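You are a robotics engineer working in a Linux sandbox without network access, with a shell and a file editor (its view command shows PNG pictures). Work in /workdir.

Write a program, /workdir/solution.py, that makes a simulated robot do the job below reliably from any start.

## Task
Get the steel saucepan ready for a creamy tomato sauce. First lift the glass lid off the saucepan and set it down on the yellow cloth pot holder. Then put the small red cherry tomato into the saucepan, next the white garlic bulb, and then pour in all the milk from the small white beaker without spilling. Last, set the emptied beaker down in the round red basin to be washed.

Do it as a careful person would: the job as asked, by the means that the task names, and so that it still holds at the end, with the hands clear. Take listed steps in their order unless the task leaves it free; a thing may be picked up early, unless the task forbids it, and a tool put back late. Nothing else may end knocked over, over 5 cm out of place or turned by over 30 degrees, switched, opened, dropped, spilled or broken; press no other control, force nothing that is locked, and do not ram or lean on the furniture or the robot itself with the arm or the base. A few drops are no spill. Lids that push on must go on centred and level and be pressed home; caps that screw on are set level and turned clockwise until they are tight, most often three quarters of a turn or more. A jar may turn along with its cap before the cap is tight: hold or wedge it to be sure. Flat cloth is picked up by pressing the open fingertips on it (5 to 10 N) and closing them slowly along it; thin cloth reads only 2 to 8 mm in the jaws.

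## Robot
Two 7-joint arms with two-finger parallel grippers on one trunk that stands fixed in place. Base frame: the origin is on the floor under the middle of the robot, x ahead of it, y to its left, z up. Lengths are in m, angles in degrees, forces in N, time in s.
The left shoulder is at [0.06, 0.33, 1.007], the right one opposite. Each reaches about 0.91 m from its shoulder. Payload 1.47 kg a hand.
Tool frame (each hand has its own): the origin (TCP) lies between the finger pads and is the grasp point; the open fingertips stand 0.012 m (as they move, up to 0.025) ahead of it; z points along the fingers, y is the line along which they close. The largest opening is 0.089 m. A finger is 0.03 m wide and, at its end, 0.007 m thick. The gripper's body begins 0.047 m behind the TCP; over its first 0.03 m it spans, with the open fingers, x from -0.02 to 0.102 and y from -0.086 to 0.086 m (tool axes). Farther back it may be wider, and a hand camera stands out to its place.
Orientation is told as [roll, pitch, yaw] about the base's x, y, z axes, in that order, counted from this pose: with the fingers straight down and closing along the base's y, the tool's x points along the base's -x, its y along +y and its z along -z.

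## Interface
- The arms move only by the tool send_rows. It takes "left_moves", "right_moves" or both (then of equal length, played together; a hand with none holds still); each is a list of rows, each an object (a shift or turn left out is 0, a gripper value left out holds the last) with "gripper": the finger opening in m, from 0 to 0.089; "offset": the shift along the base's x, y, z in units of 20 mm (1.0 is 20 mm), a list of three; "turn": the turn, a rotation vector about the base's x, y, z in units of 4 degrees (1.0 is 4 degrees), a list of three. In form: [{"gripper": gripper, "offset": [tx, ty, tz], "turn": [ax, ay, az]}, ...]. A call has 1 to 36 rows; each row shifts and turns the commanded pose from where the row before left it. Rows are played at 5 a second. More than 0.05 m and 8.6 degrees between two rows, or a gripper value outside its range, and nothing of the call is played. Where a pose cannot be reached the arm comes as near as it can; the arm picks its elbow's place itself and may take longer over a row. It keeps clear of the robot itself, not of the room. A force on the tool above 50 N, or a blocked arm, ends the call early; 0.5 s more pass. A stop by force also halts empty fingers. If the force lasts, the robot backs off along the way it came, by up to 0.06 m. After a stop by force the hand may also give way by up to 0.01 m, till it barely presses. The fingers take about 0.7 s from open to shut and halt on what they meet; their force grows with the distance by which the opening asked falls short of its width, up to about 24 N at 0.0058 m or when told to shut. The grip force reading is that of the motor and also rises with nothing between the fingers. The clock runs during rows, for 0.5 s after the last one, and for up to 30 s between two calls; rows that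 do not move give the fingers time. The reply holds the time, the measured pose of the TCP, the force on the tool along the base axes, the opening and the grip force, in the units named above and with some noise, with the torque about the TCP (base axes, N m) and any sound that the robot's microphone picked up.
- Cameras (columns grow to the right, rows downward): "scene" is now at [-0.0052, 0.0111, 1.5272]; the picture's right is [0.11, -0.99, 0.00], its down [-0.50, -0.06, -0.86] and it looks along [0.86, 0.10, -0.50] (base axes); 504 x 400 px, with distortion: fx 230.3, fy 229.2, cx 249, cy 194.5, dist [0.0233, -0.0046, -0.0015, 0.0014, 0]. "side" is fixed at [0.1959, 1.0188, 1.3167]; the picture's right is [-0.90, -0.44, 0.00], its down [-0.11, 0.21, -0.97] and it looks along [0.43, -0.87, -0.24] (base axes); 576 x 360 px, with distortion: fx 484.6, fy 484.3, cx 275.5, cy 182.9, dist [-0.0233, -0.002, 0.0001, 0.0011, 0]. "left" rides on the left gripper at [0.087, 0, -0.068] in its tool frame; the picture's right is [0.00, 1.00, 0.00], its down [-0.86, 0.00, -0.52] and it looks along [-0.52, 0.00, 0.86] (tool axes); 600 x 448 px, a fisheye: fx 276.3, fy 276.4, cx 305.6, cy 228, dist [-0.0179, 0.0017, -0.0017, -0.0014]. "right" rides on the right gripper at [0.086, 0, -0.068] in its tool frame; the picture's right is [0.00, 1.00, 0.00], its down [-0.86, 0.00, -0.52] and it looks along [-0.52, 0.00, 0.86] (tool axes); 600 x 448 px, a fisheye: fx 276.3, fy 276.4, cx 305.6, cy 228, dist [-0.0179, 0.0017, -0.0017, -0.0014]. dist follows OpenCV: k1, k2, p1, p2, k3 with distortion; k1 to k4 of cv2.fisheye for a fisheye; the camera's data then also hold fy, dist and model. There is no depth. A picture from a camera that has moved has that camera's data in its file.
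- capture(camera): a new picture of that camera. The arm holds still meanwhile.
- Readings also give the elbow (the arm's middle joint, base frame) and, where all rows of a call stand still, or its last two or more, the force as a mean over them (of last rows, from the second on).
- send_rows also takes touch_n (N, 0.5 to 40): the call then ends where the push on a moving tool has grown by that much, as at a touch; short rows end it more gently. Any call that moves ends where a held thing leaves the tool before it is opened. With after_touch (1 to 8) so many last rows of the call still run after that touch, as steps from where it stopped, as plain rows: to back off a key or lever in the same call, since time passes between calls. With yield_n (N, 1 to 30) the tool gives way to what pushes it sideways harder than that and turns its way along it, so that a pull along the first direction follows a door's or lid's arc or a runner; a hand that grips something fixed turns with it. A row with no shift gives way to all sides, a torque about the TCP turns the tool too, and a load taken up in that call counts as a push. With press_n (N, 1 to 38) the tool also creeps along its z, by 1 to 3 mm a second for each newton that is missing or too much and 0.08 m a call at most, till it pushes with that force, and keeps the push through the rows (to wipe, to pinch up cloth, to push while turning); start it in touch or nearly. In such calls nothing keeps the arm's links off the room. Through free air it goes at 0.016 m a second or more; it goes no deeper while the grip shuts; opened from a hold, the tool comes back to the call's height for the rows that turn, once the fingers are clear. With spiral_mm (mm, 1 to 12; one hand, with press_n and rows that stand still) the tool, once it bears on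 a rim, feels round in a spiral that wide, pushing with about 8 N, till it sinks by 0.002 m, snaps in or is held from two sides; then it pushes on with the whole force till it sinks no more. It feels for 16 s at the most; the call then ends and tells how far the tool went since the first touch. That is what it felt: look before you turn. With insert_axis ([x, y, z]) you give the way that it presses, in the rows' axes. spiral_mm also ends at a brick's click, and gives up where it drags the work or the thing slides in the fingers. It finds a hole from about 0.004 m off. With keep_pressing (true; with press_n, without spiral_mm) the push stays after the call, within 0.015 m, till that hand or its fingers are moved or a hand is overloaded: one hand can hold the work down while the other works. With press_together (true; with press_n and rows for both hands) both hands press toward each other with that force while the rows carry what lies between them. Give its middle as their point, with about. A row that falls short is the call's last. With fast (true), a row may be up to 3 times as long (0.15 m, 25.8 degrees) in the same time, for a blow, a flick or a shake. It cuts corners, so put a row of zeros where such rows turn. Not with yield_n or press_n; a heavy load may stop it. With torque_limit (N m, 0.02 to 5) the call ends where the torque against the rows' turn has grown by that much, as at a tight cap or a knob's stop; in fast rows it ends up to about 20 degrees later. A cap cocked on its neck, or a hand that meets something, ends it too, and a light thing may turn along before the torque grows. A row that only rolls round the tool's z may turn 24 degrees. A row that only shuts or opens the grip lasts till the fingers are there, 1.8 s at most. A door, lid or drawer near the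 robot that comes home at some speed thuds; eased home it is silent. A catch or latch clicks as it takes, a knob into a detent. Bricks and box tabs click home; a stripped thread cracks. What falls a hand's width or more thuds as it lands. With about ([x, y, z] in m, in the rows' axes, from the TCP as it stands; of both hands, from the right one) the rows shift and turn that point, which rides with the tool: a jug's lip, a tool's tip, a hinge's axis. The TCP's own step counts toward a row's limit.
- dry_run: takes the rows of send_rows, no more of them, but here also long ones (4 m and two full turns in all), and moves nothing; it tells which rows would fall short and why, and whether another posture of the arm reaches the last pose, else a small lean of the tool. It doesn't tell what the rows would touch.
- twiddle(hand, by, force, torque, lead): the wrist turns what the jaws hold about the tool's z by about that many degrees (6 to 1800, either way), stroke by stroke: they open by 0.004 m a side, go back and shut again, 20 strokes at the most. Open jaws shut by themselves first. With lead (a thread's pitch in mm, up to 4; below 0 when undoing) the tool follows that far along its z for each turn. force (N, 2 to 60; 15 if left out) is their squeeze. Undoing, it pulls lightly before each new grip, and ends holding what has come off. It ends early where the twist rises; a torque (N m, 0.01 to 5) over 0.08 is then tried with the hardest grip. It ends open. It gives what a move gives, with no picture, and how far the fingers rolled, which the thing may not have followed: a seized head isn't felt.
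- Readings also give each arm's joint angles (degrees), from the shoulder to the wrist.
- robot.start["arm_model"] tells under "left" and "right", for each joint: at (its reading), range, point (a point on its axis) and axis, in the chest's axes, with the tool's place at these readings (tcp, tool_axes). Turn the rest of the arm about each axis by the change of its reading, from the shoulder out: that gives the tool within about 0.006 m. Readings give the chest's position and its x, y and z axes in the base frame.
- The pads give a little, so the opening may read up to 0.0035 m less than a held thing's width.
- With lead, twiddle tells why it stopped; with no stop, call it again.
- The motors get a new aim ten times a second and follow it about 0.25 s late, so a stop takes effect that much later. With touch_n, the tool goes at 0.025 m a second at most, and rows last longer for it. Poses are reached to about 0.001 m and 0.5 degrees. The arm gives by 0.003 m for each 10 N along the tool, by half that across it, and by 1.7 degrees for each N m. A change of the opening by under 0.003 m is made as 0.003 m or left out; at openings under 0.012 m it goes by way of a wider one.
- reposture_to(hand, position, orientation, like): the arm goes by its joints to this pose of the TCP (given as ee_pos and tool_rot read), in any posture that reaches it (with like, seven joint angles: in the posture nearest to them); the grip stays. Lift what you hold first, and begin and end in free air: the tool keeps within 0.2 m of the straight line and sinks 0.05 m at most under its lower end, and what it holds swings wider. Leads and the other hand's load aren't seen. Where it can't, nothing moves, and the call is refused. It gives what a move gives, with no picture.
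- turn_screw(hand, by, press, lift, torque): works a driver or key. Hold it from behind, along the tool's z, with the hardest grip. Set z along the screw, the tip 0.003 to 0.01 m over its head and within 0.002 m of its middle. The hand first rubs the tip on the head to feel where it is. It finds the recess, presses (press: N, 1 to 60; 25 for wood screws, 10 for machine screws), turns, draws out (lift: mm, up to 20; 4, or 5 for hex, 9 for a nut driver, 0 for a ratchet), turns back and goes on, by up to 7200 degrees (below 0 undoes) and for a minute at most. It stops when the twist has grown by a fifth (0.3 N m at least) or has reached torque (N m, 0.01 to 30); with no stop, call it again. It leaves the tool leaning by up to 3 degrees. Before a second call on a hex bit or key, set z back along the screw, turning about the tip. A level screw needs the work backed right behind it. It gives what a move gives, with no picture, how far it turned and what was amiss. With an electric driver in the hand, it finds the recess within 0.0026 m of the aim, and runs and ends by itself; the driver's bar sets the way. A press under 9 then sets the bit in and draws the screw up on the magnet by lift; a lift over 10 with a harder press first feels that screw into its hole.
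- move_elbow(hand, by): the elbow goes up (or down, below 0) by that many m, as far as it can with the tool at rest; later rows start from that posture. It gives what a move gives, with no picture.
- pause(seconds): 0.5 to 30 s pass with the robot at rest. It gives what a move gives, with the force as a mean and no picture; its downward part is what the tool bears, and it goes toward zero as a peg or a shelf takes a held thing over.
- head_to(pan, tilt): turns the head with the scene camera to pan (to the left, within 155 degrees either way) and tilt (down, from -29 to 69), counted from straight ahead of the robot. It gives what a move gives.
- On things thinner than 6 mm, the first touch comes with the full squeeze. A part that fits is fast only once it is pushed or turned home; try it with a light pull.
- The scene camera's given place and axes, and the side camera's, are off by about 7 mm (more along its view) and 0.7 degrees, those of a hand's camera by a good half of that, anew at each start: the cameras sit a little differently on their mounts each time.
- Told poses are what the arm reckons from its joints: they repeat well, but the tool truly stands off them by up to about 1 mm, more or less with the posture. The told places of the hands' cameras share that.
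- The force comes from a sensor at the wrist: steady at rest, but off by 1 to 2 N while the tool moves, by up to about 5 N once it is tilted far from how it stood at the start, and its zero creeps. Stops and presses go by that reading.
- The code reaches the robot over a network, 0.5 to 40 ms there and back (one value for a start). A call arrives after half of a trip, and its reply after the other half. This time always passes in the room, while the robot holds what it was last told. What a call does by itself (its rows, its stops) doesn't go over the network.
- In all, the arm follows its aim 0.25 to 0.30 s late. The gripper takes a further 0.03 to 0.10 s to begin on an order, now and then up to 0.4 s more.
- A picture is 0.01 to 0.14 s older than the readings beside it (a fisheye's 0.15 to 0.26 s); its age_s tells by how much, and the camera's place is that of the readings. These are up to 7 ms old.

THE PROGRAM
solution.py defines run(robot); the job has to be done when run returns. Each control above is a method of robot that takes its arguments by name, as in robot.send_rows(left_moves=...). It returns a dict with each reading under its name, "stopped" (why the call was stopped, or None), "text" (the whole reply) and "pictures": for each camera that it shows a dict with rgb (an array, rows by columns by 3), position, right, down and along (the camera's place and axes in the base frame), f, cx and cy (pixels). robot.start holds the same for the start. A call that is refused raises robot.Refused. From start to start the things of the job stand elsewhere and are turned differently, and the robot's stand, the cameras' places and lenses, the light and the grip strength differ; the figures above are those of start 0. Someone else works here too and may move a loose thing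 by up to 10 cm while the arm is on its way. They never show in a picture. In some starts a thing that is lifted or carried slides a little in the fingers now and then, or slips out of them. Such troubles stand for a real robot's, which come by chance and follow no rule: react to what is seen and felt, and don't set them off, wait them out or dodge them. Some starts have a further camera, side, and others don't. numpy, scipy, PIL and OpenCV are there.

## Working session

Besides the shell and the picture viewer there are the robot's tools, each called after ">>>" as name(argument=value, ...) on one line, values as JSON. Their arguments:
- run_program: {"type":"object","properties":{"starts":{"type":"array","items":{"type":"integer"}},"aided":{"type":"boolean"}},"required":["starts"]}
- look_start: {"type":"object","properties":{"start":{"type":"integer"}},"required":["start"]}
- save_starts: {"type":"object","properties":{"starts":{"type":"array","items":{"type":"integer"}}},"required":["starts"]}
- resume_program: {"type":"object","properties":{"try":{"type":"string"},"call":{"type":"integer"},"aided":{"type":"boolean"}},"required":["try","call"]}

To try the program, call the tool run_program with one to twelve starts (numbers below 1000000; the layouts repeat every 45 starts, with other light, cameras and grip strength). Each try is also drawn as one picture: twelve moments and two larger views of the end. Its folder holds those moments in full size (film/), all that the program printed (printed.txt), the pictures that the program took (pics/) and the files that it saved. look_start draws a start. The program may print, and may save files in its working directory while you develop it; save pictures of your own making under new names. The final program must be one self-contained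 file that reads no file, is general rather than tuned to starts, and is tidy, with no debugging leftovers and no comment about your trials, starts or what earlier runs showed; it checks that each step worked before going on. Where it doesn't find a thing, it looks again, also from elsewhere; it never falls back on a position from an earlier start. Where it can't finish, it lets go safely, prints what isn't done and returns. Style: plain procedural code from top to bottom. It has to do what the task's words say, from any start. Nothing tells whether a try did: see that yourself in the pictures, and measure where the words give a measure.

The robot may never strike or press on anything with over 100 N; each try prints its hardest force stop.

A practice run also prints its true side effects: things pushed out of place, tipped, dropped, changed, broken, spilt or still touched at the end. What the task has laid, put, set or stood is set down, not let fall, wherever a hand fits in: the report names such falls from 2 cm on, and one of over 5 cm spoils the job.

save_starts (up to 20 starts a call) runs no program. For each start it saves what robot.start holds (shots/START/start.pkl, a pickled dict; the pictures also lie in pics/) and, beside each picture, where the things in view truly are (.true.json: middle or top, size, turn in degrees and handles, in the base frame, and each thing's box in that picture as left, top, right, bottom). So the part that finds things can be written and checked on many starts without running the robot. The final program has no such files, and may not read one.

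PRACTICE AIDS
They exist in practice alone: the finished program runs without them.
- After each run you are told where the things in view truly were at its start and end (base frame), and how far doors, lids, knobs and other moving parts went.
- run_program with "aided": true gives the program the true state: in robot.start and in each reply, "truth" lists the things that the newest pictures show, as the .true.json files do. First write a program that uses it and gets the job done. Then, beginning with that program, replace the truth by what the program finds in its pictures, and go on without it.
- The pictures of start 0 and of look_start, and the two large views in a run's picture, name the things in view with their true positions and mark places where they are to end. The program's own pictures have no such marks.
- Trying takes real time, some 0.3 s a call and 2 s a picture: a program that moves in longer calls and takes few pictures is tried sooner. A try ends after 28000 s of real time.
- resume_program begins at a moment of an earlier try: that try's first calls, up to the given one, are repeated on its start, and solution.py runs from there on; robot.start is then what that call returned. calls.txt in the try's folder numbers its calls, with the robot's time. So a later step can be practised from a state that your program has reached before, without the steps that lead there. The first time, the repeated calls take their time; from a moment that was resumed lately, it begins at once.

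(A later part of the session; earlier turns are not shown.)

```bash
cd /workdir && cat dev/p3_see.py
```

```text
# ---------------------------------------------------------------- reading pictures

def project(view, points):
    """Where points of the base frame lie in a picture, as column + 1j * row."""
    axes = np.array([view["right"], view["down"], view["along"]], np.float32)
    x, y, z = np.moveaxis((points - view["position"]).astype(np.float32) @ axes.T, -1, 0)
    k, radius = np.float32(view["dist"]), np.hypot(x, y) + np.float32(1e-9)
    spread = np.arctan2(radius, z) if view["model"] == "fisheye" else np.minimum(radius / np.maximum(z, 1e-3), 2)
    scale = spread * (1 + spread ** 2 * (k[0] + k[1] * spread ** 2)) / radius
    return view["f"] * scale * x + view["cx"] + 1j * (view["fy"] * scale * y + view["cy"])


def view_of(picture):
    """A picture with the layers that the search reads.

    Brightness and colours are on a log scale, so that their steps do not depend on the light; "tint" tells
    white from the greenish counter. "edge" is complex: an edge's strength, and twice its direction. "clear"
    marks the usable pixels, and "enough" is the share of a shape that has to lie on them to count in full."""
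    logs = np.log(cv2.GaussianBlur(picture["rgb"].astype(np.float32), (0, 0), 0.9) + 10)
    red, blue = (cv2.GaussianBlur(logs[..., channel] - logs[..., 1], (0, 0), 1.0) for channel in (0, 2))
    light, red, blue = (layer - np.median(layer) for layer in (logs.mean(axis=2), red, blue))
    slopes = [cv2.Sobel(layer, cv2.CV_32F, 1, 0) + 1j * cv2.Sobel(layer, cv2.CV_32F, 0, 1)
              for layer in (light, red, blue)]
    edge = sum(slope ** 2 for slope in slopes) / (sum(abs(slope) ** 2 for slope in slopes) + 0.2 ** 2)
    rows, columns = light.shape
    clear = cv2.circle(np.zeros_like(light), (columns // 2, rows // 2), columns // 2 - 8, 1, -1)
    clear[[0, -1]] = 0
    return dict(picture, light=light, red=red, yellow=-blue, navy=blue - red, tint=red + blue,
                edge=edge, clear=clear, enough=1.0)


def blank_out(view, points, margin=10):
    """Leave the part of the picture that these points span out of account."""
    pixels = project(view, points)
    hull = cv2.convexHull(np.column_stack([pixels.real, pixels.imag]).astype(np.int32))
    cv2.fillConvexPoly(view["clear"], hull, 0)
    cv2.polylines(view["clear"], [hull], True, 0, margin)


def blank_out_hand(view, pose, opening):
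    pad, tip = opening / 2, fingertips(opening)
    finger = (-0.015, 0.015), (pad, pad + 0.009), (tip, tip - 0.04)
    knuckle = (-0.015, 0.015), (pad - 0.005, pad + 0.03), (tip - 0.035, tip - 0.07)
    palm = (-0.02, 0.022), (0.0, 0.045), (-0.047, -0.07)
    for box, side in itertools.product((finger, knuckle, palm), (1, -1)):
        blank_out(view, np.array(list(itertools.product(*box))) * (1, side, 1) @ pose[1].T + pose[0])


def blank_out_thing(view, name, foot):
    """Blank out a thing; of the glass lid only the rim and the knob."""
    def rings(line):
        return np.array([circles(foot[None] + height * UP, radius)[0] for radius, height in line])

    line, thickness = BODY[name]
    if name == "lid":
        rim = rings([(0.074, 0.0), (0.078, 0.014), (0.09, 0.011)])
        for first in range(24):
            blank_out(view, rim[:, first:first + 2].reshape(-1, 3), 3)
        line = line[-1:]
    corners = [(radius + thickness, height + rise * thickness) for radius, height in line for rise in (-0.5, 0.5)]
    blank_out(view, rings(corners).reshape(-1, 3))


def read(layer, pixels):
    rows = np.clip(pixels.imag + 0.5, 0, layer.shape[0] - 1).astype(np.int32)
    columns = np.clip(pixels.real + 0.5, 0, layer.shape[1] - 1).astype(np.int32)
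    return layer[rows, columns]


def mean_in_view(view, values, clear):
    return (values * clear).mean(axis=-1) / np.maximum(clear.mean(axis=-1), view["enough"])


def edge_matches(view, lines):
    """For each stretch of these lines, how well the picture's edge follows it (-1 to 1) and whether it is in view."""
    pixels = project(view, lines)
    middles, ways = (pixels[..., 1:] + pixels[..., :-1]) / 2, np.diff(pixels) + np.float32(1e-6)
    return -(read(view["edge"], middles) * ways.conj() / ways).real, read(view["clear"], middles)


def edge_along(view, lines):
    return mean_in_view(view, *edge_matches(view, lines))


def step_across(view, layer, inner, outer, full):
    """How much higher a layer is at inner points than at the outer ones beside them: 1 from `full` on."""
    inner, outer = project(view, inner), project(view, outer)
    steps = np.clip((read(view[layer], inner) - read(view[layer], outer)) / full, -1, 1)
    return mean_in_view(view, steps, read(view["clear"], inner) * read(view["clear"], outer))


def circles(centres, radius, count=24):
    return centres[:, None] + radius * heading(np.linspace(0, 360, count + 1)).T


def outlines(view, centres, radius):
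    """The circles that balls around these centres show to the camera."""
    sight = centres - view["position"]
    across = np.cross(sight, view["down"])
    axes = np.stack([across, np.cross(sight, across)], axis=1)
    axes /= np.linalg.norm(axes, axis=2, keepdims=True)
    return centres[:, None] + circles(np.zeros((1, 3)), radius)[..., :2] @ axes


def lattice(*ranges):
    return np.stack(np.meshgrid(*ranges), axis=-1).reshape(-1, len(ranges))


def climb(score, points, step, axes):
    """(score, point) of the best point, searching ever more finely along these axes around the best of `points`."""
    around = lattice(*[(-1, 0, 1)] * len(axes)) @ axes
    for keep in (40, 15, 5, 2):
        step /= 2
        points = (points[np.argsort(-score(points))[:keep], None] + step * around).reshape(-1, points.shape[1])
    scores = score(points)
    return scores.max(), points[scores.argmax()]


def rims_at(view, name, feet):
    return np.mean([edge_along(view, circles(feet + height * UP, radius, 40)) for radius, height in RIMS[name]], axis=0)


def likeness(view, name, feet):
    """How much the picture looks as if the thing stood at each of these places, up to 1."""
    def level_step(layer, height, inner, outer, full):
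        return step_across(view, layer, circles(feet + height * UP, inner), circles(feet + height * UP, outer), full)

    if name == "cloth":
        face = lattice(np.linspace(-0.48, 0.48, 14), np.linspace(-0.46, 0.46, 7), [1]) * CLOTH
        yellow = np.clip((view["yellow"] - 0.4) / 0.2, -1, 1) * view["clear"]
        turned = [face @ turn_matrix(np.radians(angle) * UP) for angle in range(0, 180, 6)]
        return 3 * np.max([read(yellow, project(view, feet[:, None] + spots)).mean(axis=1) for spots in turned], axis=0)
    if name == "tomato":
        inner, skin, outer = (outlines(view, feet + 0.013 * UP, radius) for radius in (0.01, 0.0148, 0.019))
        return 0.65 * step_across(view, "red", inner, outer, 0.45) + 0.35 * edge_along(view, skin)
    if name == "garlic":
        inner, *lobes, outer = (outlines(view, feet + 0.016 * UP, radius)
                                for radius in (0.021, 0.0245, 0.026, 0.0275, 0.029, 0.032))
        matches, clear = edge_matches(view, np.array(lobes))
        core = project(view, outlines(view, feet + 0.022 * UP, 0.015))
        pale = (abs(read(view["red"], core)) + abs(read(view["yellow"], core)) < 0.8).mean(axis=-1)
        bright = np.clip(read(view["light"], core).mean(axis=-1), -0.3, 0.3)
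        return pale * (1.6 * mean_in_view(view, matches.max(axis=0), clear[-1]) + 0.4 * bright
                       + 0.65 * step_across(view, "tint", inner, outer, 0.07)) - 0.92
    if name == "basin":
        return 0.5 * rims_at(view, name, feet) + 0.5 * level_step("red", 0.07, 0.124, 0.139, 0.45)
    if name == "beaker":
        return 0.8 * rims_at(view, name, feet) + 0.2 * level_step("light", 0.085, 0.038, 0.03, 0.15)
    return 1.15 * rims_at(view, name, feet)


def camera_error(view, pose, opening):
    """(score, shift in the tool frame) of a hand's camera against its told place, from where the fingers show."""
    pad, tip = opening / 2, fingertips(opening)
    finger = chain([(0.015, pad + 0.007, tip - 0.015), (0.015, pad + 0.007, tip), (0.015, pad + 0.002, tip),
                    (0.014, pad, tip - 0.001), (-0.014, pad, tip - 0.001), (-0.014, pad, tip - 0.025)], 0.002)
    fingers = np.array([finger, finger * (1, -1, 1)])
    return climb(lambda shifts: edge_along(view, (fingers - shifts[:, None, None]) @ pose[1].T + pose[0]).mean(axis=1),
                 lattice(*[np.linspace(-0.014, 0.014, 21)] * 3), 0.0014, np.eye(3))


# ---------------------------------------------------------------- finding things

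def level_lines(lines, sides, height):
    """Points at these distances to the left along level lines, each given as (azimuth in radians, distance)."""
    inward = heading(np.degrees(lines[:, 0])).T[:, None]
    return lines[:, 1, None, None] * inward + sides[:, None] * np.cross(UP, inward) + UP * height


def cabinet_line(view):
    """(score, line) where the counter's slab meets the blue cabinets."""
    def score(lines):
        points = level_lines(lines, np.linspace(-0.6, 0.6, 60), COUNTER - SLAB)
        blue_below = step_across(view, "navy", points - 0.015 * UP, points + 0.015 * UP, 0.35)
        return (blue_below + edge_along(view, points)) / 2

    return climb(score, lattice(np.arange(-1.5, 1.5, 0.02), np.arange(0.3, 0.9, 0.01)), 0.02, np.eye(2))


def find_counter(cell):
    """Find the counter's front edge roughly with the head's camera, turning the head until it shows."""
    robot = cell["robot"]
    picture = robot.start["pictures"]["scene"]
    for pan in (0, 40, -40, 80, -80, None):
        score, (azimuth, cell["edge"]) = cabinet_line(view_of(picture))
        cell["inward"] = heading(np.degrees(azimuth))
        if score > 0.35:
            return
        if pan is not None:
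            cell["now"] = robot.head_to(pan=pan, tilt=45)
            picture = robot.capture(camera="scene")["pictures"]["scene"]
    raise Stuck("the counter is not in sight")


def refine_edge(cell, view):
    """Correct the counter's edge from a hand's view straight down on it."""
    sides = view["position"] @ np.cross(UP, cell["inward"]) + np.linspace(-0.35, 0.35, 60)
    near = lattice(np.arange(-0.05, 0.051, 0.004), np.arange(-0.045, 0.046, 0.002))
    score, line = climb(lambda lines: edge_along(view, level_lines(lines, sides, COUNTER)),
                        near + (np.radians(bearing(cell["inward"])), cell["edge"]), 0.003, np.eye(2))
    if score > 0.5:
        cell["inward"], cell["edge"] = heading(np.degrees(line[0])), line[1]


def on_counter(cell, depth, side):
    """The points of the counter that lie so far in from its edge and so far to the left."""
    return (np.multiply.outer(cell["edge"] + depth, cell["inward"])
            + np.multiply.outer(side, np.cross(UP, cell["inward"])) + UP * COUNTER)


def slant(view, name, feet):
    """How far from straight down the camera looks at a thing in these places, as a tangent."""
    sight = view["position"] - feet - UP * (RIMS[name][0][1] if name in RIMS else 0.0)
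    return np.hypot(sight[..., 0], sight[..., 1]) / np.maximum(sight[..., 2], 1e-3)


def possible_places(cell, view, name, anywhere):
    """Places in steep view where a thing may stand: near its last place, or anywhere on the counter."""
    step = 0.012 if name == "cloth" else 0.004
    if anywhere or name not in cell["places"]:
        feet = on_counter(cell, *lattice(np.arange(0, COUNTER_DEPTH, step), np.arange(-0.8, 0.8, step)).T)
    else:
        feet = cell["places"][name] * (1, 1, 0) + lattice(*[np.arange(-0.132, 0.133, step)] * 2, [COUNTER])
    for support in ("cloth", "basin", "pan"):
        if name in GRIP and support in cell["places"]:
            over = np.hypot(*(feet - cell["places"][support])[:, :2].T) < 0.08
            feet[over, 2] = COUNTER + (LID_ON_PAN if (name, support) == ("lid", "pan") else FLOOR[support])
    depth = inset(cell, feet)
    return feet[(slant(view, name, feet) < 1.27) & (depth > 0) & (depth < (0.48 if name == "basin" else 0.38))], step


def search(cell, view, name, anywhere):
    """(score, place) of the best match for a thing. Where it was before, it may be half hidden and a poorer match."""
    def score(feet):
        moved = np.hypot(*(feet - cell["places"].get(name, np.inf))[:, :2].T)
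        credit = np.interp(moved, [0.0, 0.0149, 0.015, 0.12, 0.15], [0.17, 0.125, 0.0, 0.0, -0.05])
        return likeness(dict(view, enough=np.where(moved < 0.015, 0.4, 0.8)), name, feet) + credit

    feet, step = possible_places(cell, view, name, anywhere)
    if len(feet):
        best, place = climb(score, feet, step, np.eye(3)[:2])
        if slant(view, name, place) < 1.15:
            return best, place
    return 0.0, None


def hand_view(cell, hand):
    """A new picture of a hand's camera, with the camera's place corrected."""
    view = view_of(cell["robot"].capture(camera=hand)["pictures"][hand])
    pose = tool_pose(cell, hand)
    if cell["cameras"][hand][0] < 0.75 and not cell["load"]:
        cell["cameras"][hand] = max(cell["cameras"][hand], camera_error(view, pose, width(cell, hand)),
                                    key=lambda pair: pair[0])
    return dict(view, position=view["position"] + pose[1] @ cell["cameras"][hand][1])


def look(cell, hand, lost=(), view=None):
    """Update the places from a hand's camera, searching the whole counter for lost things; return the names seen.

    A place is kept if it stems from a better view and this one agrees with it."""
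    view, pose, load, seen = view or hand_view(cell, hand), tool_pose(cell, hand), cell["load"], set()
    blank_out_hand(view, pose, width(cell, hand))
    if load:
        blank_out_thing(view, load["name"], foot_of(load, pose))
    for name in THINGS:
        if load and load["name"] == name:
            continue
        score, place = search(cell, view, name, name in lost)
        cell["doubts"][name] += 0.0002
        if score > 0.63 or (score > 0.5 and name in cell["places"] and apart(place, cell["places"][name]) < 0.015):
            seen.add(name)
            sight = view["position"] - place
            doubt = (0.01 if score > 0.75 else 0.02) * np.linalg.norm(sight) ** 3 / sight[2] ** 2
            if doubt < cell["doubts"][name] or apart(place, cell["places"][name]) > 0.003 + 2 * doubt:
                cell["places"][name], cell["doubts"][name] = place, doubt
            if name in ("lid", "beaker"):
                blank_out_thing(view, name, place)
    return seen


def is_hidden(cell, hand, name):
    """Whether another thing stands between a hand's camera and this one."""
    tcp, tool = tool_pose(cell, hand)
    ray = chain([tcp + tool @ HAND_CAMERA, cell["places"][name] + UP * GRIP[name]["height"]], 0.005)
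    return gap_to_things(cell, np.column_stack([ray, np.zeros(len(ray))]), [name]) < 0.012


def held_beaker(view, foot):
    """(score, place) of the beaker in the fingers, which were thought to hold it at `foot`."""
    feet = foot + lattice(*[np.arange(-0.012, 0.0121, 0.002)] * 2, np.arange(-0.034, 0.0101, 0.002))
    return climb(functools.partial(rims_at, view, "beaker"), feet, 0.002, np.eye(3))


def is_drained(cell):
    """Whether the hand's camera sees the held beaker's dark bottom, which milk would cover."""
    load = cell["load"]
    view = hand_view(cell, load["hand"])
    foot = held_beaker(view, foot_of(load, tool_pose(cell, load["hand"])))[1]
    bottom, rim = (np.median(read(view["light"], project(view, circles(foot[None] + height * UP, radius))))
                   for radius, height in ((0.012, 0.005), (0.038, 0.085)))
    return bottom - rim < -0.75


def survey(cell, names):
    """Look down on the counter from one point after another until these things are seen; return those that are not."""
    lost = set(names)
    last_places = [cell["places"][name] for name in lost if name in cell["places"]]
    stations = [(hand, on_counter(cell, depth, side) + STATION_HEIGHT * UP) for hand, side, depth in STATIONS]
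    stations.sort(key=lambda station: sum(apart(station[1], place) for place in last_places))
    for hand, spot in stations:
        pose = spot, aim((bearing(cell["inward"]) + outward(cell, hand, spot)) / 2, 50)
        if lost and rehearse(cell, hand, None, [pose], tool_balls(OPEN)) < 10:
            try:
                bring(cell, hand, pose)
            except Setback:
                continue
            set_opening(cell, hand, OPEN)
            view = hand_view(cell, hand)
            if not cell["places"]:
                refine_edge(cell, view)
            lost -= look(cell, hand, lost, view)
    return lost


def find(cell, names, hand=None):
    """Bring the places of these things up to date, first from where a hand is, then from elsewhere."""
    lost = set(names) - (look(cell, hand) if hand else set())
    for name in survey(cell, lost):
        known = name in cell["places"] and "pan" in cell["places"]
        hidden_in_pan = known and name in ("tomato", "garlic") and lies_in(cell, name, "pan")
        if not hidden_in_pan:
            raise Stuck(f"the {name} is nowhere to be seen")
```

```bash
cd /workdir && ls runs/018_start4506 runs/018_start4506/pics runs/018_start4506/film; sed -n 110,150p runs/018_start4506/calls.txt | cut -c1-260; cat dev/mont.py
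```

```text
runs/018_start4506:
calls.txt
film
film.png
pics
printed.txt
solution.py

runs/018_start4506/film:
00_0s.png
01_17s.png
02_34s.png
03_52s.png
04_74s.png
05_105s.png
06_138s.png
07_165s.png
08_199s.png
09_251s.png
10_305s.png
11_346s.png

runs/018_start4506/pics:
000_left.json
000_left.png
000_right.json
000_right.png
000_scene.json
000_scene.png
000_side.json
000_side.png
013_left.json
013_left.png
021_right.json
021_right.png
026_right.json
026_right.png
029_right.json
029_right.png
031_right.json
031_right.png
041_right.json
041_right.png
051_right.json
051_right.png
056_right.json
056_right.png
059_right.json
059_right.png
061_right.json
061_right.png
079_right.json
079_right.png
087_left.json
087_left.png
089_left.json
089_left.png
092_left.json
092_left.png
100_left.json
100_left.png
109_left.json
109_left.png
112_left.json
112_left.png
115_left.json
115_left.png
117_left.json
117_left.png
125_left.json
125_left.png
133_left.json
133_left.png
141_right.json
141_right.png
144_right.json
144_right.png
146_right.json
146_right.png
152_right.json
152_right.png
155_right.json
155_right.png
164_right.json
164_right.png
167_right.json
167_right.png
176_right.json
176_right.png
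110 258.4 s reposture_to
111 259.8 s reposture_to
112 263.4 s send_rows
113 263.4 s capture
114 267.7 s send_rows
115 267.8 s capture
116 270.9 s send_rows
117 270.9 s capture
118 272.3 s send_rows
119 273.7 s send_rows
120 275.5 s send_rows
121 277.1 s send_rows
122 281.7 s send_rows
123 281.7 s capture
124 286.5 s send_rows
125 286.5 s capture
126 289.3 s send_rows
127 297.1 s send_rows
128 304.8 s send_rows
129 309.0 s send_rows
130 316.8 s send_rows
131 317.8 s send_rows
132 319.6 s send_rows
133 319.6 s capture
134 323.9 s send_rows
135 323.9 s capture
136 326.8 s send_rows
137 332.8 s send_rows
138 335.6 s send_rows
139 336.8 s pause
140 338.6 s send_rows
141 340.2 s send_rows
142 341.7 s send_rows
143 341.7 s capture
144 344.2 s reposture_to
145 346.1 s reposture_to
import sys,cv2,numpy as np
def mont(files,out,cols,scale=1.0):
    ims=[cv2.imread(f) for f in files]
    ims=[cv2.resize(i,None,fx=scale,fy=scale,interpolation=cv2.INTER_AREA if scale<1 else cv2.INTER_CUBIC) for i in ims]
    h=max(i.shape[0] for i in ims);w=max(i.shape[1] for i in ims)
    rows=(len(ims)+cols-1)//cols
    M=np.zeros((rows*h,cols*w,3),np.uint8)
    for k,(i,f) in enumerate(zip(ims,files)):
        r,c=divmod(k,cols);M[r*h:r*h+i.shape[0],c*w:c*w+i.shape[1]]=i
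        cv2.putText(M,f[-32:],(c*w+3,r*h+14),0,0.45,(0,255,255),1)
    cv2.imwrite(out,M)
if __name__=='__main__':
    mont(sys.argv[4:],sys.argv[1],int(sys.argv[2]),float(sys.argv[3]))
```

```bash
cd /workdir && fs=""; for s in 4513 4523 4524 4526 4528 4530; do fs="$fs $(ls runs/018_start$s/pics/*.png | grep -v 000_ | tail -3 | head -2 | tr '\n' ' ')"; done; python3 dev/mont.py /tmp/m1.png 4 0.8 $fs; fs=""; for s in 4531 4532 4534 4535 4537 4506; do fs="$fs $(ls runs/018_start$s/pics/*.png | grep -v 000_ | tail -3 | head -2 | tr '\n' ' ')"; done; python3 dev/mont.py /tmp/m2.png 4 0.8 $fs
```

```text
(no output)
```

View /tmp/m1.png

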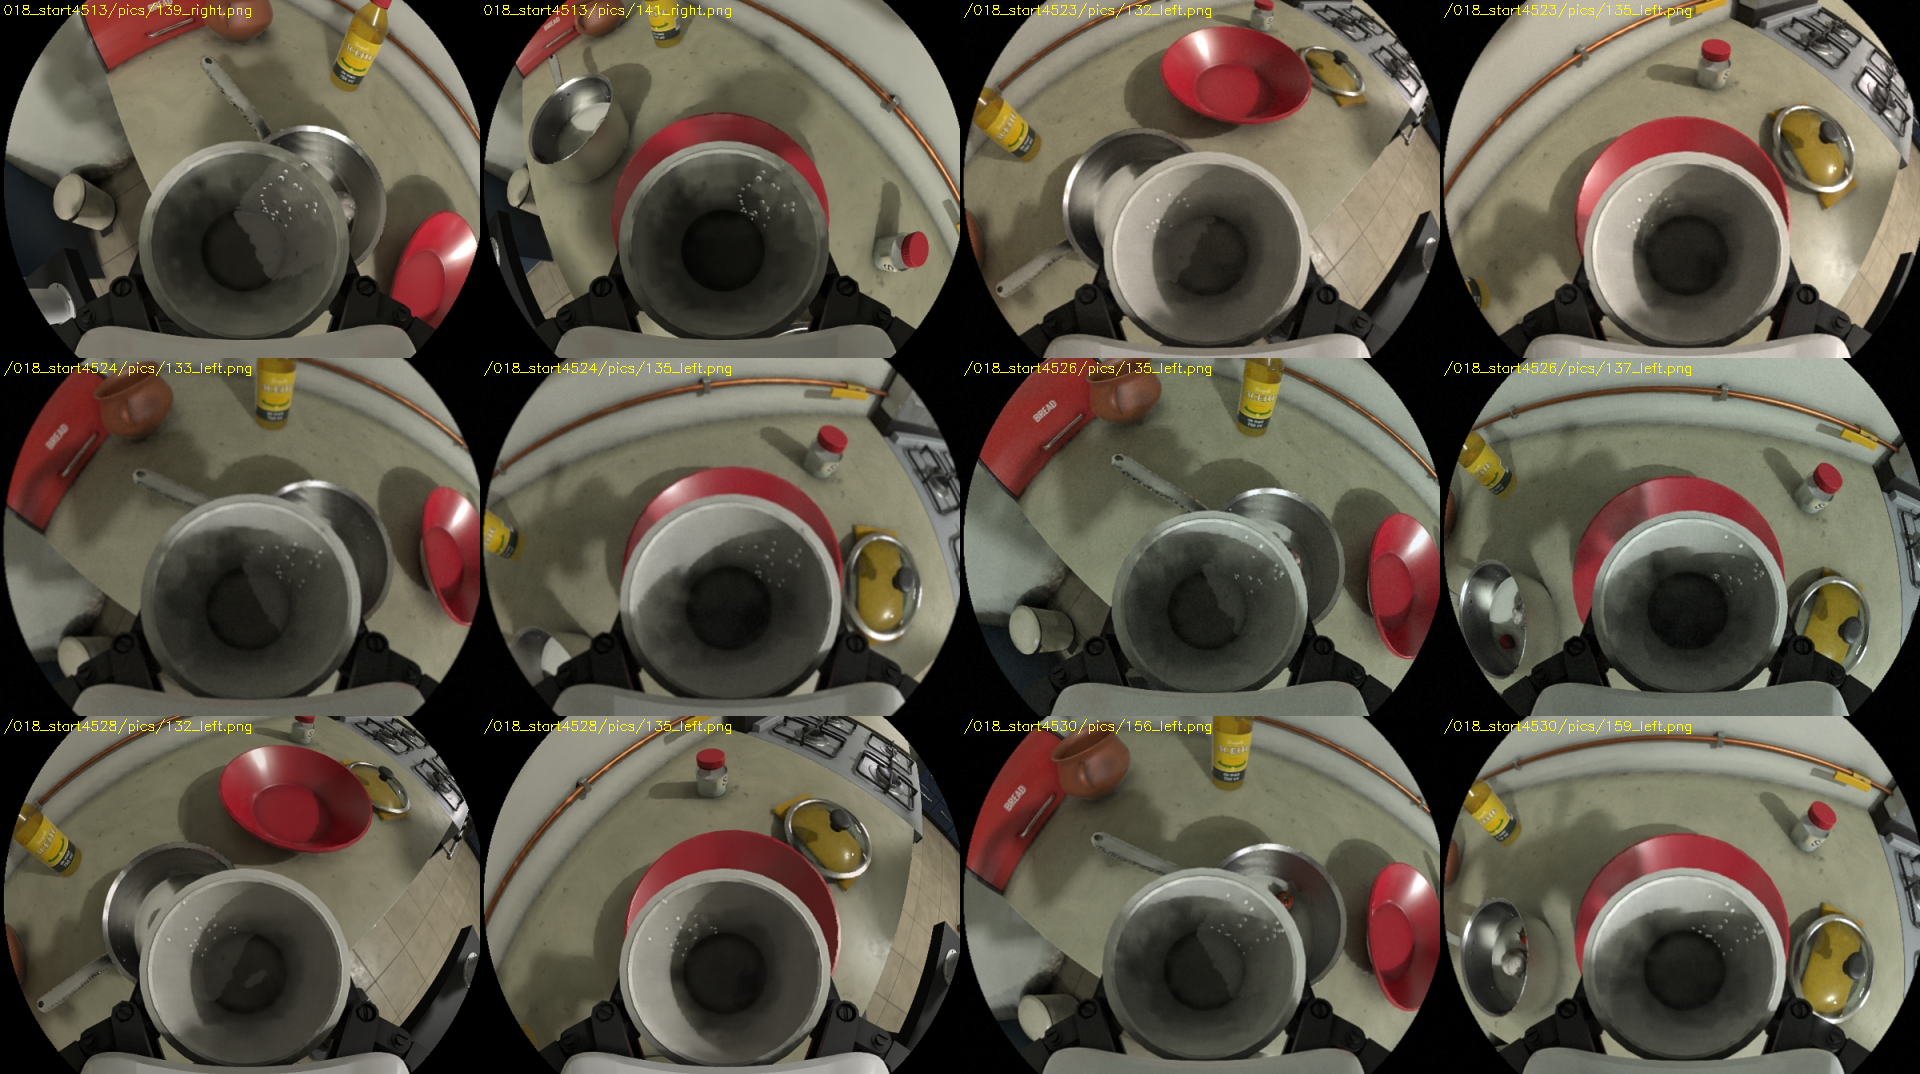

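View /tmp/m2.png

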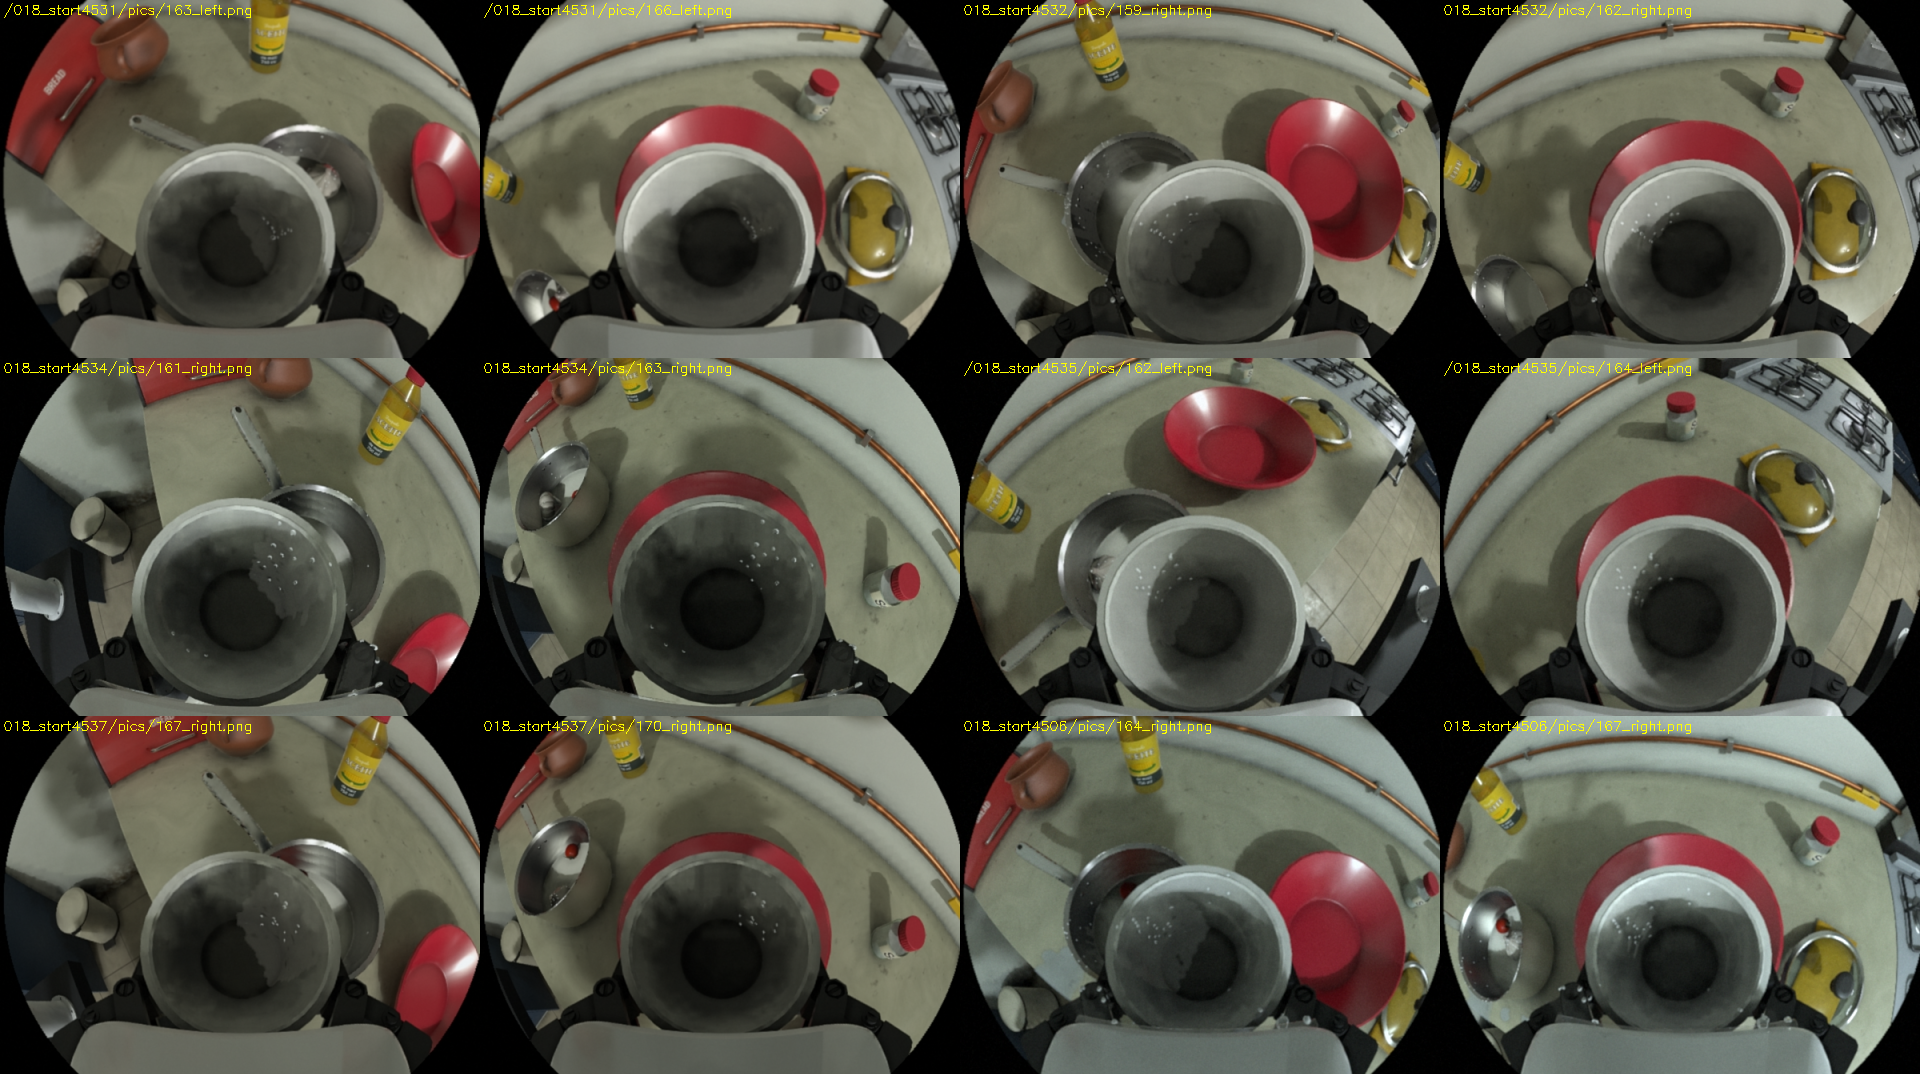

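```bash
cd /workdir && python3 dev/mont.py /tmp/m1.png 2 1.6 runs/018_start4532/pics/159_right.png runs/018_start4534/pics/161_right.png runs/018_start4506/pics/164_right.png runs/018_start4506/pics/155_right.png; cat dev/log_tail.py; cat dev/probe_lib.py; cat dev/planbench.py
```

```text
def _log(*a):
    with open('log.txt','a') as f: print(*a,file=f)
class _Spy:
    def __init__(s,r): s.r=r; s.start=r.start; s.Refused=r.Refused; s.n=0; s.T={}
    def __getattr__(s,name):
        f=getattr(s.r,name)
        def g(**k):
            s.n+=1
            r=f(**k)
            h=k.get('hand') or ('left' if 'left_moves' in k else 'right' if 'right_moves' in k else getattr(s,'h','left')); s.h=h
            if name=='capture':
                _log(s.n,'capture',k['camera'])
                if 'truth' in r:
                    import json; s.T[s.n]=dict(camera=k['camera'],truth=r['truth'],pos=r['pictures'][k['camera']]['position'].tolist(),now={a:b for a,b in s.last.items() if a.split('_')[0] in('left','right') and '_' in a}); json.dump(s.T,open('truths.json','w'))
            elif name=='dry_run': _log(s.n,'dry',r['text'][:200])
            else:
                s.last=r
                extra=[l for l in r['text'].split('\n') if not any(l.startswith(a) for a in ('clock','left','right','chest','head'))]
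                rows=k.get(h+'_moves',[])
                _log(s.n,name[:6],h[0],len(rows),{a:b for a,b in k.items() if a in('touch_n',)},'t',r['clock'],r[h+'_ee_pos'],r[h+'_tool_rot'],'w',r[h+'_width'],r[h+'_grip_force'],'F',r[h+'_force'],r[h+'_moment'],'q',[round(a) for a in r[h+'_joint angles']],r['stopped'] or '',extra or '')
            return r
        return g
_run=run
def run(robot):
    s=_Spy(robot); s.last=robot.start
    _run(s)

_look=look; _search=search; _scores={}
def search(cell,view,name,anywhere):
    r=_search(cell,view,name,anywhere); _scores[name]=r[0]; return r
def look(cell,hand,lost=(),view=None):
    _scores.clear(); seen=_look(cell,hand,lost,view)
    _log('   look',hand,sorted(lost),'cam %.2f'%cell['cameras'][hand][0],' | '.join('%s %.2f%s'%(n,s,np.round(cell['places'][n],3).tolist() if n in seen else '') for n,s in _scores.items() if s>.3))
    return seen
_held=held_beaker
def held_beaker(view,foot):
    r=_held(view,foot); _log('   seat %.2f'%r[0],np.round((r[1]-foot)*1e3)); return r
_pt=plan_transfer
def plan_transfer(cell,*a):
    r=_pt(cell,*a); _log('   plan',a,r,'edge %.3f az %.1f'%(cell['edge'],bearing(cell['inward']))); return r
def print(*a,**k):
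    import builtins; builtins.print(*a,**k)
    if 'file' not in k: _log('   PRINT',*a)
import numpy as np, pickle
from scipy.spatial.transform import Rotation as Rot
def rotm(axis,a):
    x,y,z=axis; K=np.array([[0,-z,y],[z,0,-x],[-y,x,0]])
    return np.eye(3)+np.sin(a)*K+(1-np.cos(a))*K@K
def model(st,h):
    m=st['arm_model'][h]; c=np.array(st['chest position'])
    ax=np.array(m['axis']); ax/=np.linalg.norm(ax,axis=1)[:,None]
    return dict(at=np.radians(m['at']),rng=np.radians(m['range']),pt=np.array(m['point'])+c,ax=ax,tcp=np.array(m['tcp'])+c,R=np.array(m['tool_axes']).T)
def fk(m,q):
    R=np.eye(3);t=np.zeros(3);P=[];A=[]
    for i in range(7):
        P.append(R@m['pt'][i]+t);A.append(R@m['ax'][i])
        Ri=rotm(m['ax'][i],q[i]-m['at'][i])
        t=t+R@(m['pt'][i]-Ri@m['pt'][i]);R=R@Ri
    return R@m['tcp']+t,R@m['R'],np.array(P),np.array(A)
def jac(p,P,A):
    return np.vstack([np.cross(A,p-P).T,A.T])
def ik(m,q,p,R,it=30,W=None):
    q=q.copy()
    for _ in range(it):
        pc,Rc,P,A=fk(m,q)
        e=np.r_[p-pc,Rot.from_matrix(R@Rc.T).as_rotvec()]
        if np.abs(e).max()<1e-5: break
        J=jac(pc,P,A)
        dq=J.T@np.linalg.solve(J@J.T+1e-5*np.eye(6),e)
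        q=np.clip(q+dq*min(1,0.3/np.abs(dq).max()),m['rng'][:,0],m['rng'][:,1])
    return q,np.linalg.norm(e[:3]),np.linalg.norm(e[3:])
R0=np.diag([-1.,1,-1])
def ori(az,pitch,roll=0):
    return Rot.from_euler('z',az,degrees=True).as_matrix()@Rot.from_euler('y',-(90-pitch),degrees=True).as_matrix()@R0@Rot.from_euler('z',roll,degrees=True).as_matrix()
def follow(m,q,p,R,n=30):
    p0,Ra,_,_=fk(m,q); w=Rot.from_matrix(R@Ra.T).as_rotvec()
    for s in np.linspace(0,1,n+1)[1:]:
        q,a,b=ik(m,q,p0+s*(np.array(p)-p0),Rot.from_rotvec(w*s).as_matrix()@Ra)
    return q,a,b
S={}
def pose(h):
    r=S['r']
    return np.array(r[h+'_ee_pos']), Rot.from_euler('xyz',r[h+'_tool_rot'],degrees=True).as_matrix()@R0
def say(h,r):
    S['r']=r
    print(h,r['clock'],r['stopped'],r[h+'_ee_pos'],r[h+'_tool_rot'],r[h+'_joint angles'],r[h+'_width'],r[h+'_grip_force'],r[h+'_force'],r[h+'_moment'],[l for l in r['text'].split('\n') if 'sound' in l or 'micro' in l])
def go(robot,h,p,R,g=None,step=0.03,**kw):
    p0,Ra=pose(h)
    d=np.array(p)-p0; w=np.degrees(Rot.from_matrix(R@Ra.T).as_rotvec())
    n=int(max(4,np.ceil(np.linalg.norm(d)/step),np.ceil(np.linalg.norm(w)/7)))
    r=robot.send_rows(**{h+'_moves':[dict(offset=list(d/n/0.02),turn=list(w/n/4),**({} if g is None else {'gripper':g})) for _ in range(n)]},**kw)
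    say(h,r); return r
def posture(m,p,R):
    az=np.arctan2(p[1]-m['pt'][0][1],p[0]-m['pt'][0][0])
    q=np.array([az*m['ax'][0][2],0.2,0,1.7,0,0.9,0])
    return follow(m,q,p,R)
def repo(robot,h,p,R):
    m=model(robot.start,h); q,a,b=posture(m,np.array(p),R)
    print('plan',np.round(np.degrees(q)),a,b)
    r=robot.reposture_to(hand=h,position=list(p),orientation=list(Rot.from_matrix(R@R0.T).as_euler('xyz',degrees=True)),like=list(np.degrees(q)))
    say(h,r); return r
import sys,json,glob,pickle,time,numpy as np
src=''.join(open('dev/'+f).read() for f in ['p1_head.py','p2_arm.py','p4_plan.py']); exec(src)
N={'saucepan lid':'lid','yellow pot holder':'cloth','cherry tomato':'tomato','garlic bulb':'garlic','milk jug':'beaker','enamel basin':'basin'}
def mkcell(s):
    T={}
    for f in glob.glob(f'shots/{s}/pics/*.true.json'):
        for t in json.load(open(f))['things']: T[t['name']]=t
    st=pickle.load(open(f'shots/{s}/start.pkl','rb'))
    P={N[n]:np.array(t['centre'][:2]+[0.9]) for n,t in T.items() if n in N}
    P['pan']=P['lid'].copy(); P['lid'][2]=0.986
    inw=heading(T['saucepan']['yaw']-90)
    return dict(arms={h:read_arm(st,h) for h in OTHER},places=P,inward=inw,edge=P['pan']@inw-0.170,now=st,poured=False)
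def disturb(c,n,rng):
    P=c['places']; R={'lid':.09,'pan':.09,'basin':.13,'cloth':.1,'beaker':.04,'garlic':.03,'tomato':.015}
    for _ in range(100):
        d=heading(rng.uniform(0,360))*rng.uniform(.05,.1); q=P[n]+d
        if inset(c,q)>min(R[n],.08)+.005 and all(apart(q,P[o])>R[n]+R[o]+.005 for o in P if o!=n and apart(P[o],P[n])>.02):
            for o in [o for o in P if apart(P[o],P[n])<.02]: P[o]=P[o]+d
            return '%s%s'%(n,np.round(d[:2],2))
if __name__=='__main__':
  for s in (map(int,sys.argv[1:]) if sys.argv[1:] else range(45)):
    c=mkcell(s%45);P=c['places'];t=time.time();o=[]
    if s>=45:
        rng=np.random.default_rng(s); o.append(str(disturb(c,rng.choice(['tomato','garlic','beaker','beaker','basin','cloth','pan']),rng)))
    for n,g in [('lid','cloth'),('tomato','pan'),('garlic','pan'),('beaker','basin')]:
      for k in range(4):
        try: grip,spot=plan_transfer(c,n,g)
        except Stuck as e: o.append('STUCK '+n); break
        h,p,side=grip
        c1,rt=plan_pick(c,n,P[n],*grip); l=load_of(n,*grip); arm=c['arms'][h]
        q=posture(arm,rt[0]); sg=[]
        def follow(q,rt):
            for a,b in zip([forward(arm,q)[0]]+rt,rt):
                m=steps_between(a,b,.02,10)
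                for i in range(1,m+1):
                    q=inverse(arm,q,blend(a,b,i/m)); (tcp,_),pts,ax=forward(arm,q); sg.append(np.linalg.svd(np.vstack([np.cross(ax,tcp-pts).T/0.3,ax.T]))[1][-1])
            return q
        q=follow(q,rt+[shifted(rt[-1],.025*UP)]); txt='%s %s%d%s %.0f'%(n[:3],h[0],p,' +-'[side].strip(),c1)
        c1,rt=plan_lift(c,l,q)
        if not rt: o.append(txt+' NOLIFT'); break
        q=follow(q,rt); txt+='/%.0f'%c1
        if n=='beaker' and not c['poured'] and spot is None:
            c3,rt=plan_pour(c,l,q); txt+=' pour %.0f'%c3
            if rt: q=follow(q,rt+rt[::-1]); c['poured']=True; txt+=' s%.0f'%(100*min(sg))
        c2,rt=plan_place(c,l,g if spot is None else 'counter',P[g] if spot is None else spot,q); txt+=' %s %.0f'%('>' if spot is None else 'RELAY',c2)
        if rt is None: o.append(txt+' NOROUTE'); break
        follow(q,rt); txt+=' s%.0f'%(100*min(sg))
        if n=='beaker': txt+=' g%.0f'%(1e3*gap_to_things(c,placed(l['balls'],shifted(rt[-1],-UP*LAST_BIT)),[n]))
        P[n]=foot_of(l,rt[-1])-UP*LAST_BIT; o.append(txt)
        if spot is None: break
    print(s,' | '.join(o),'%.0fs'%(time.time()-t),flush=True)
```

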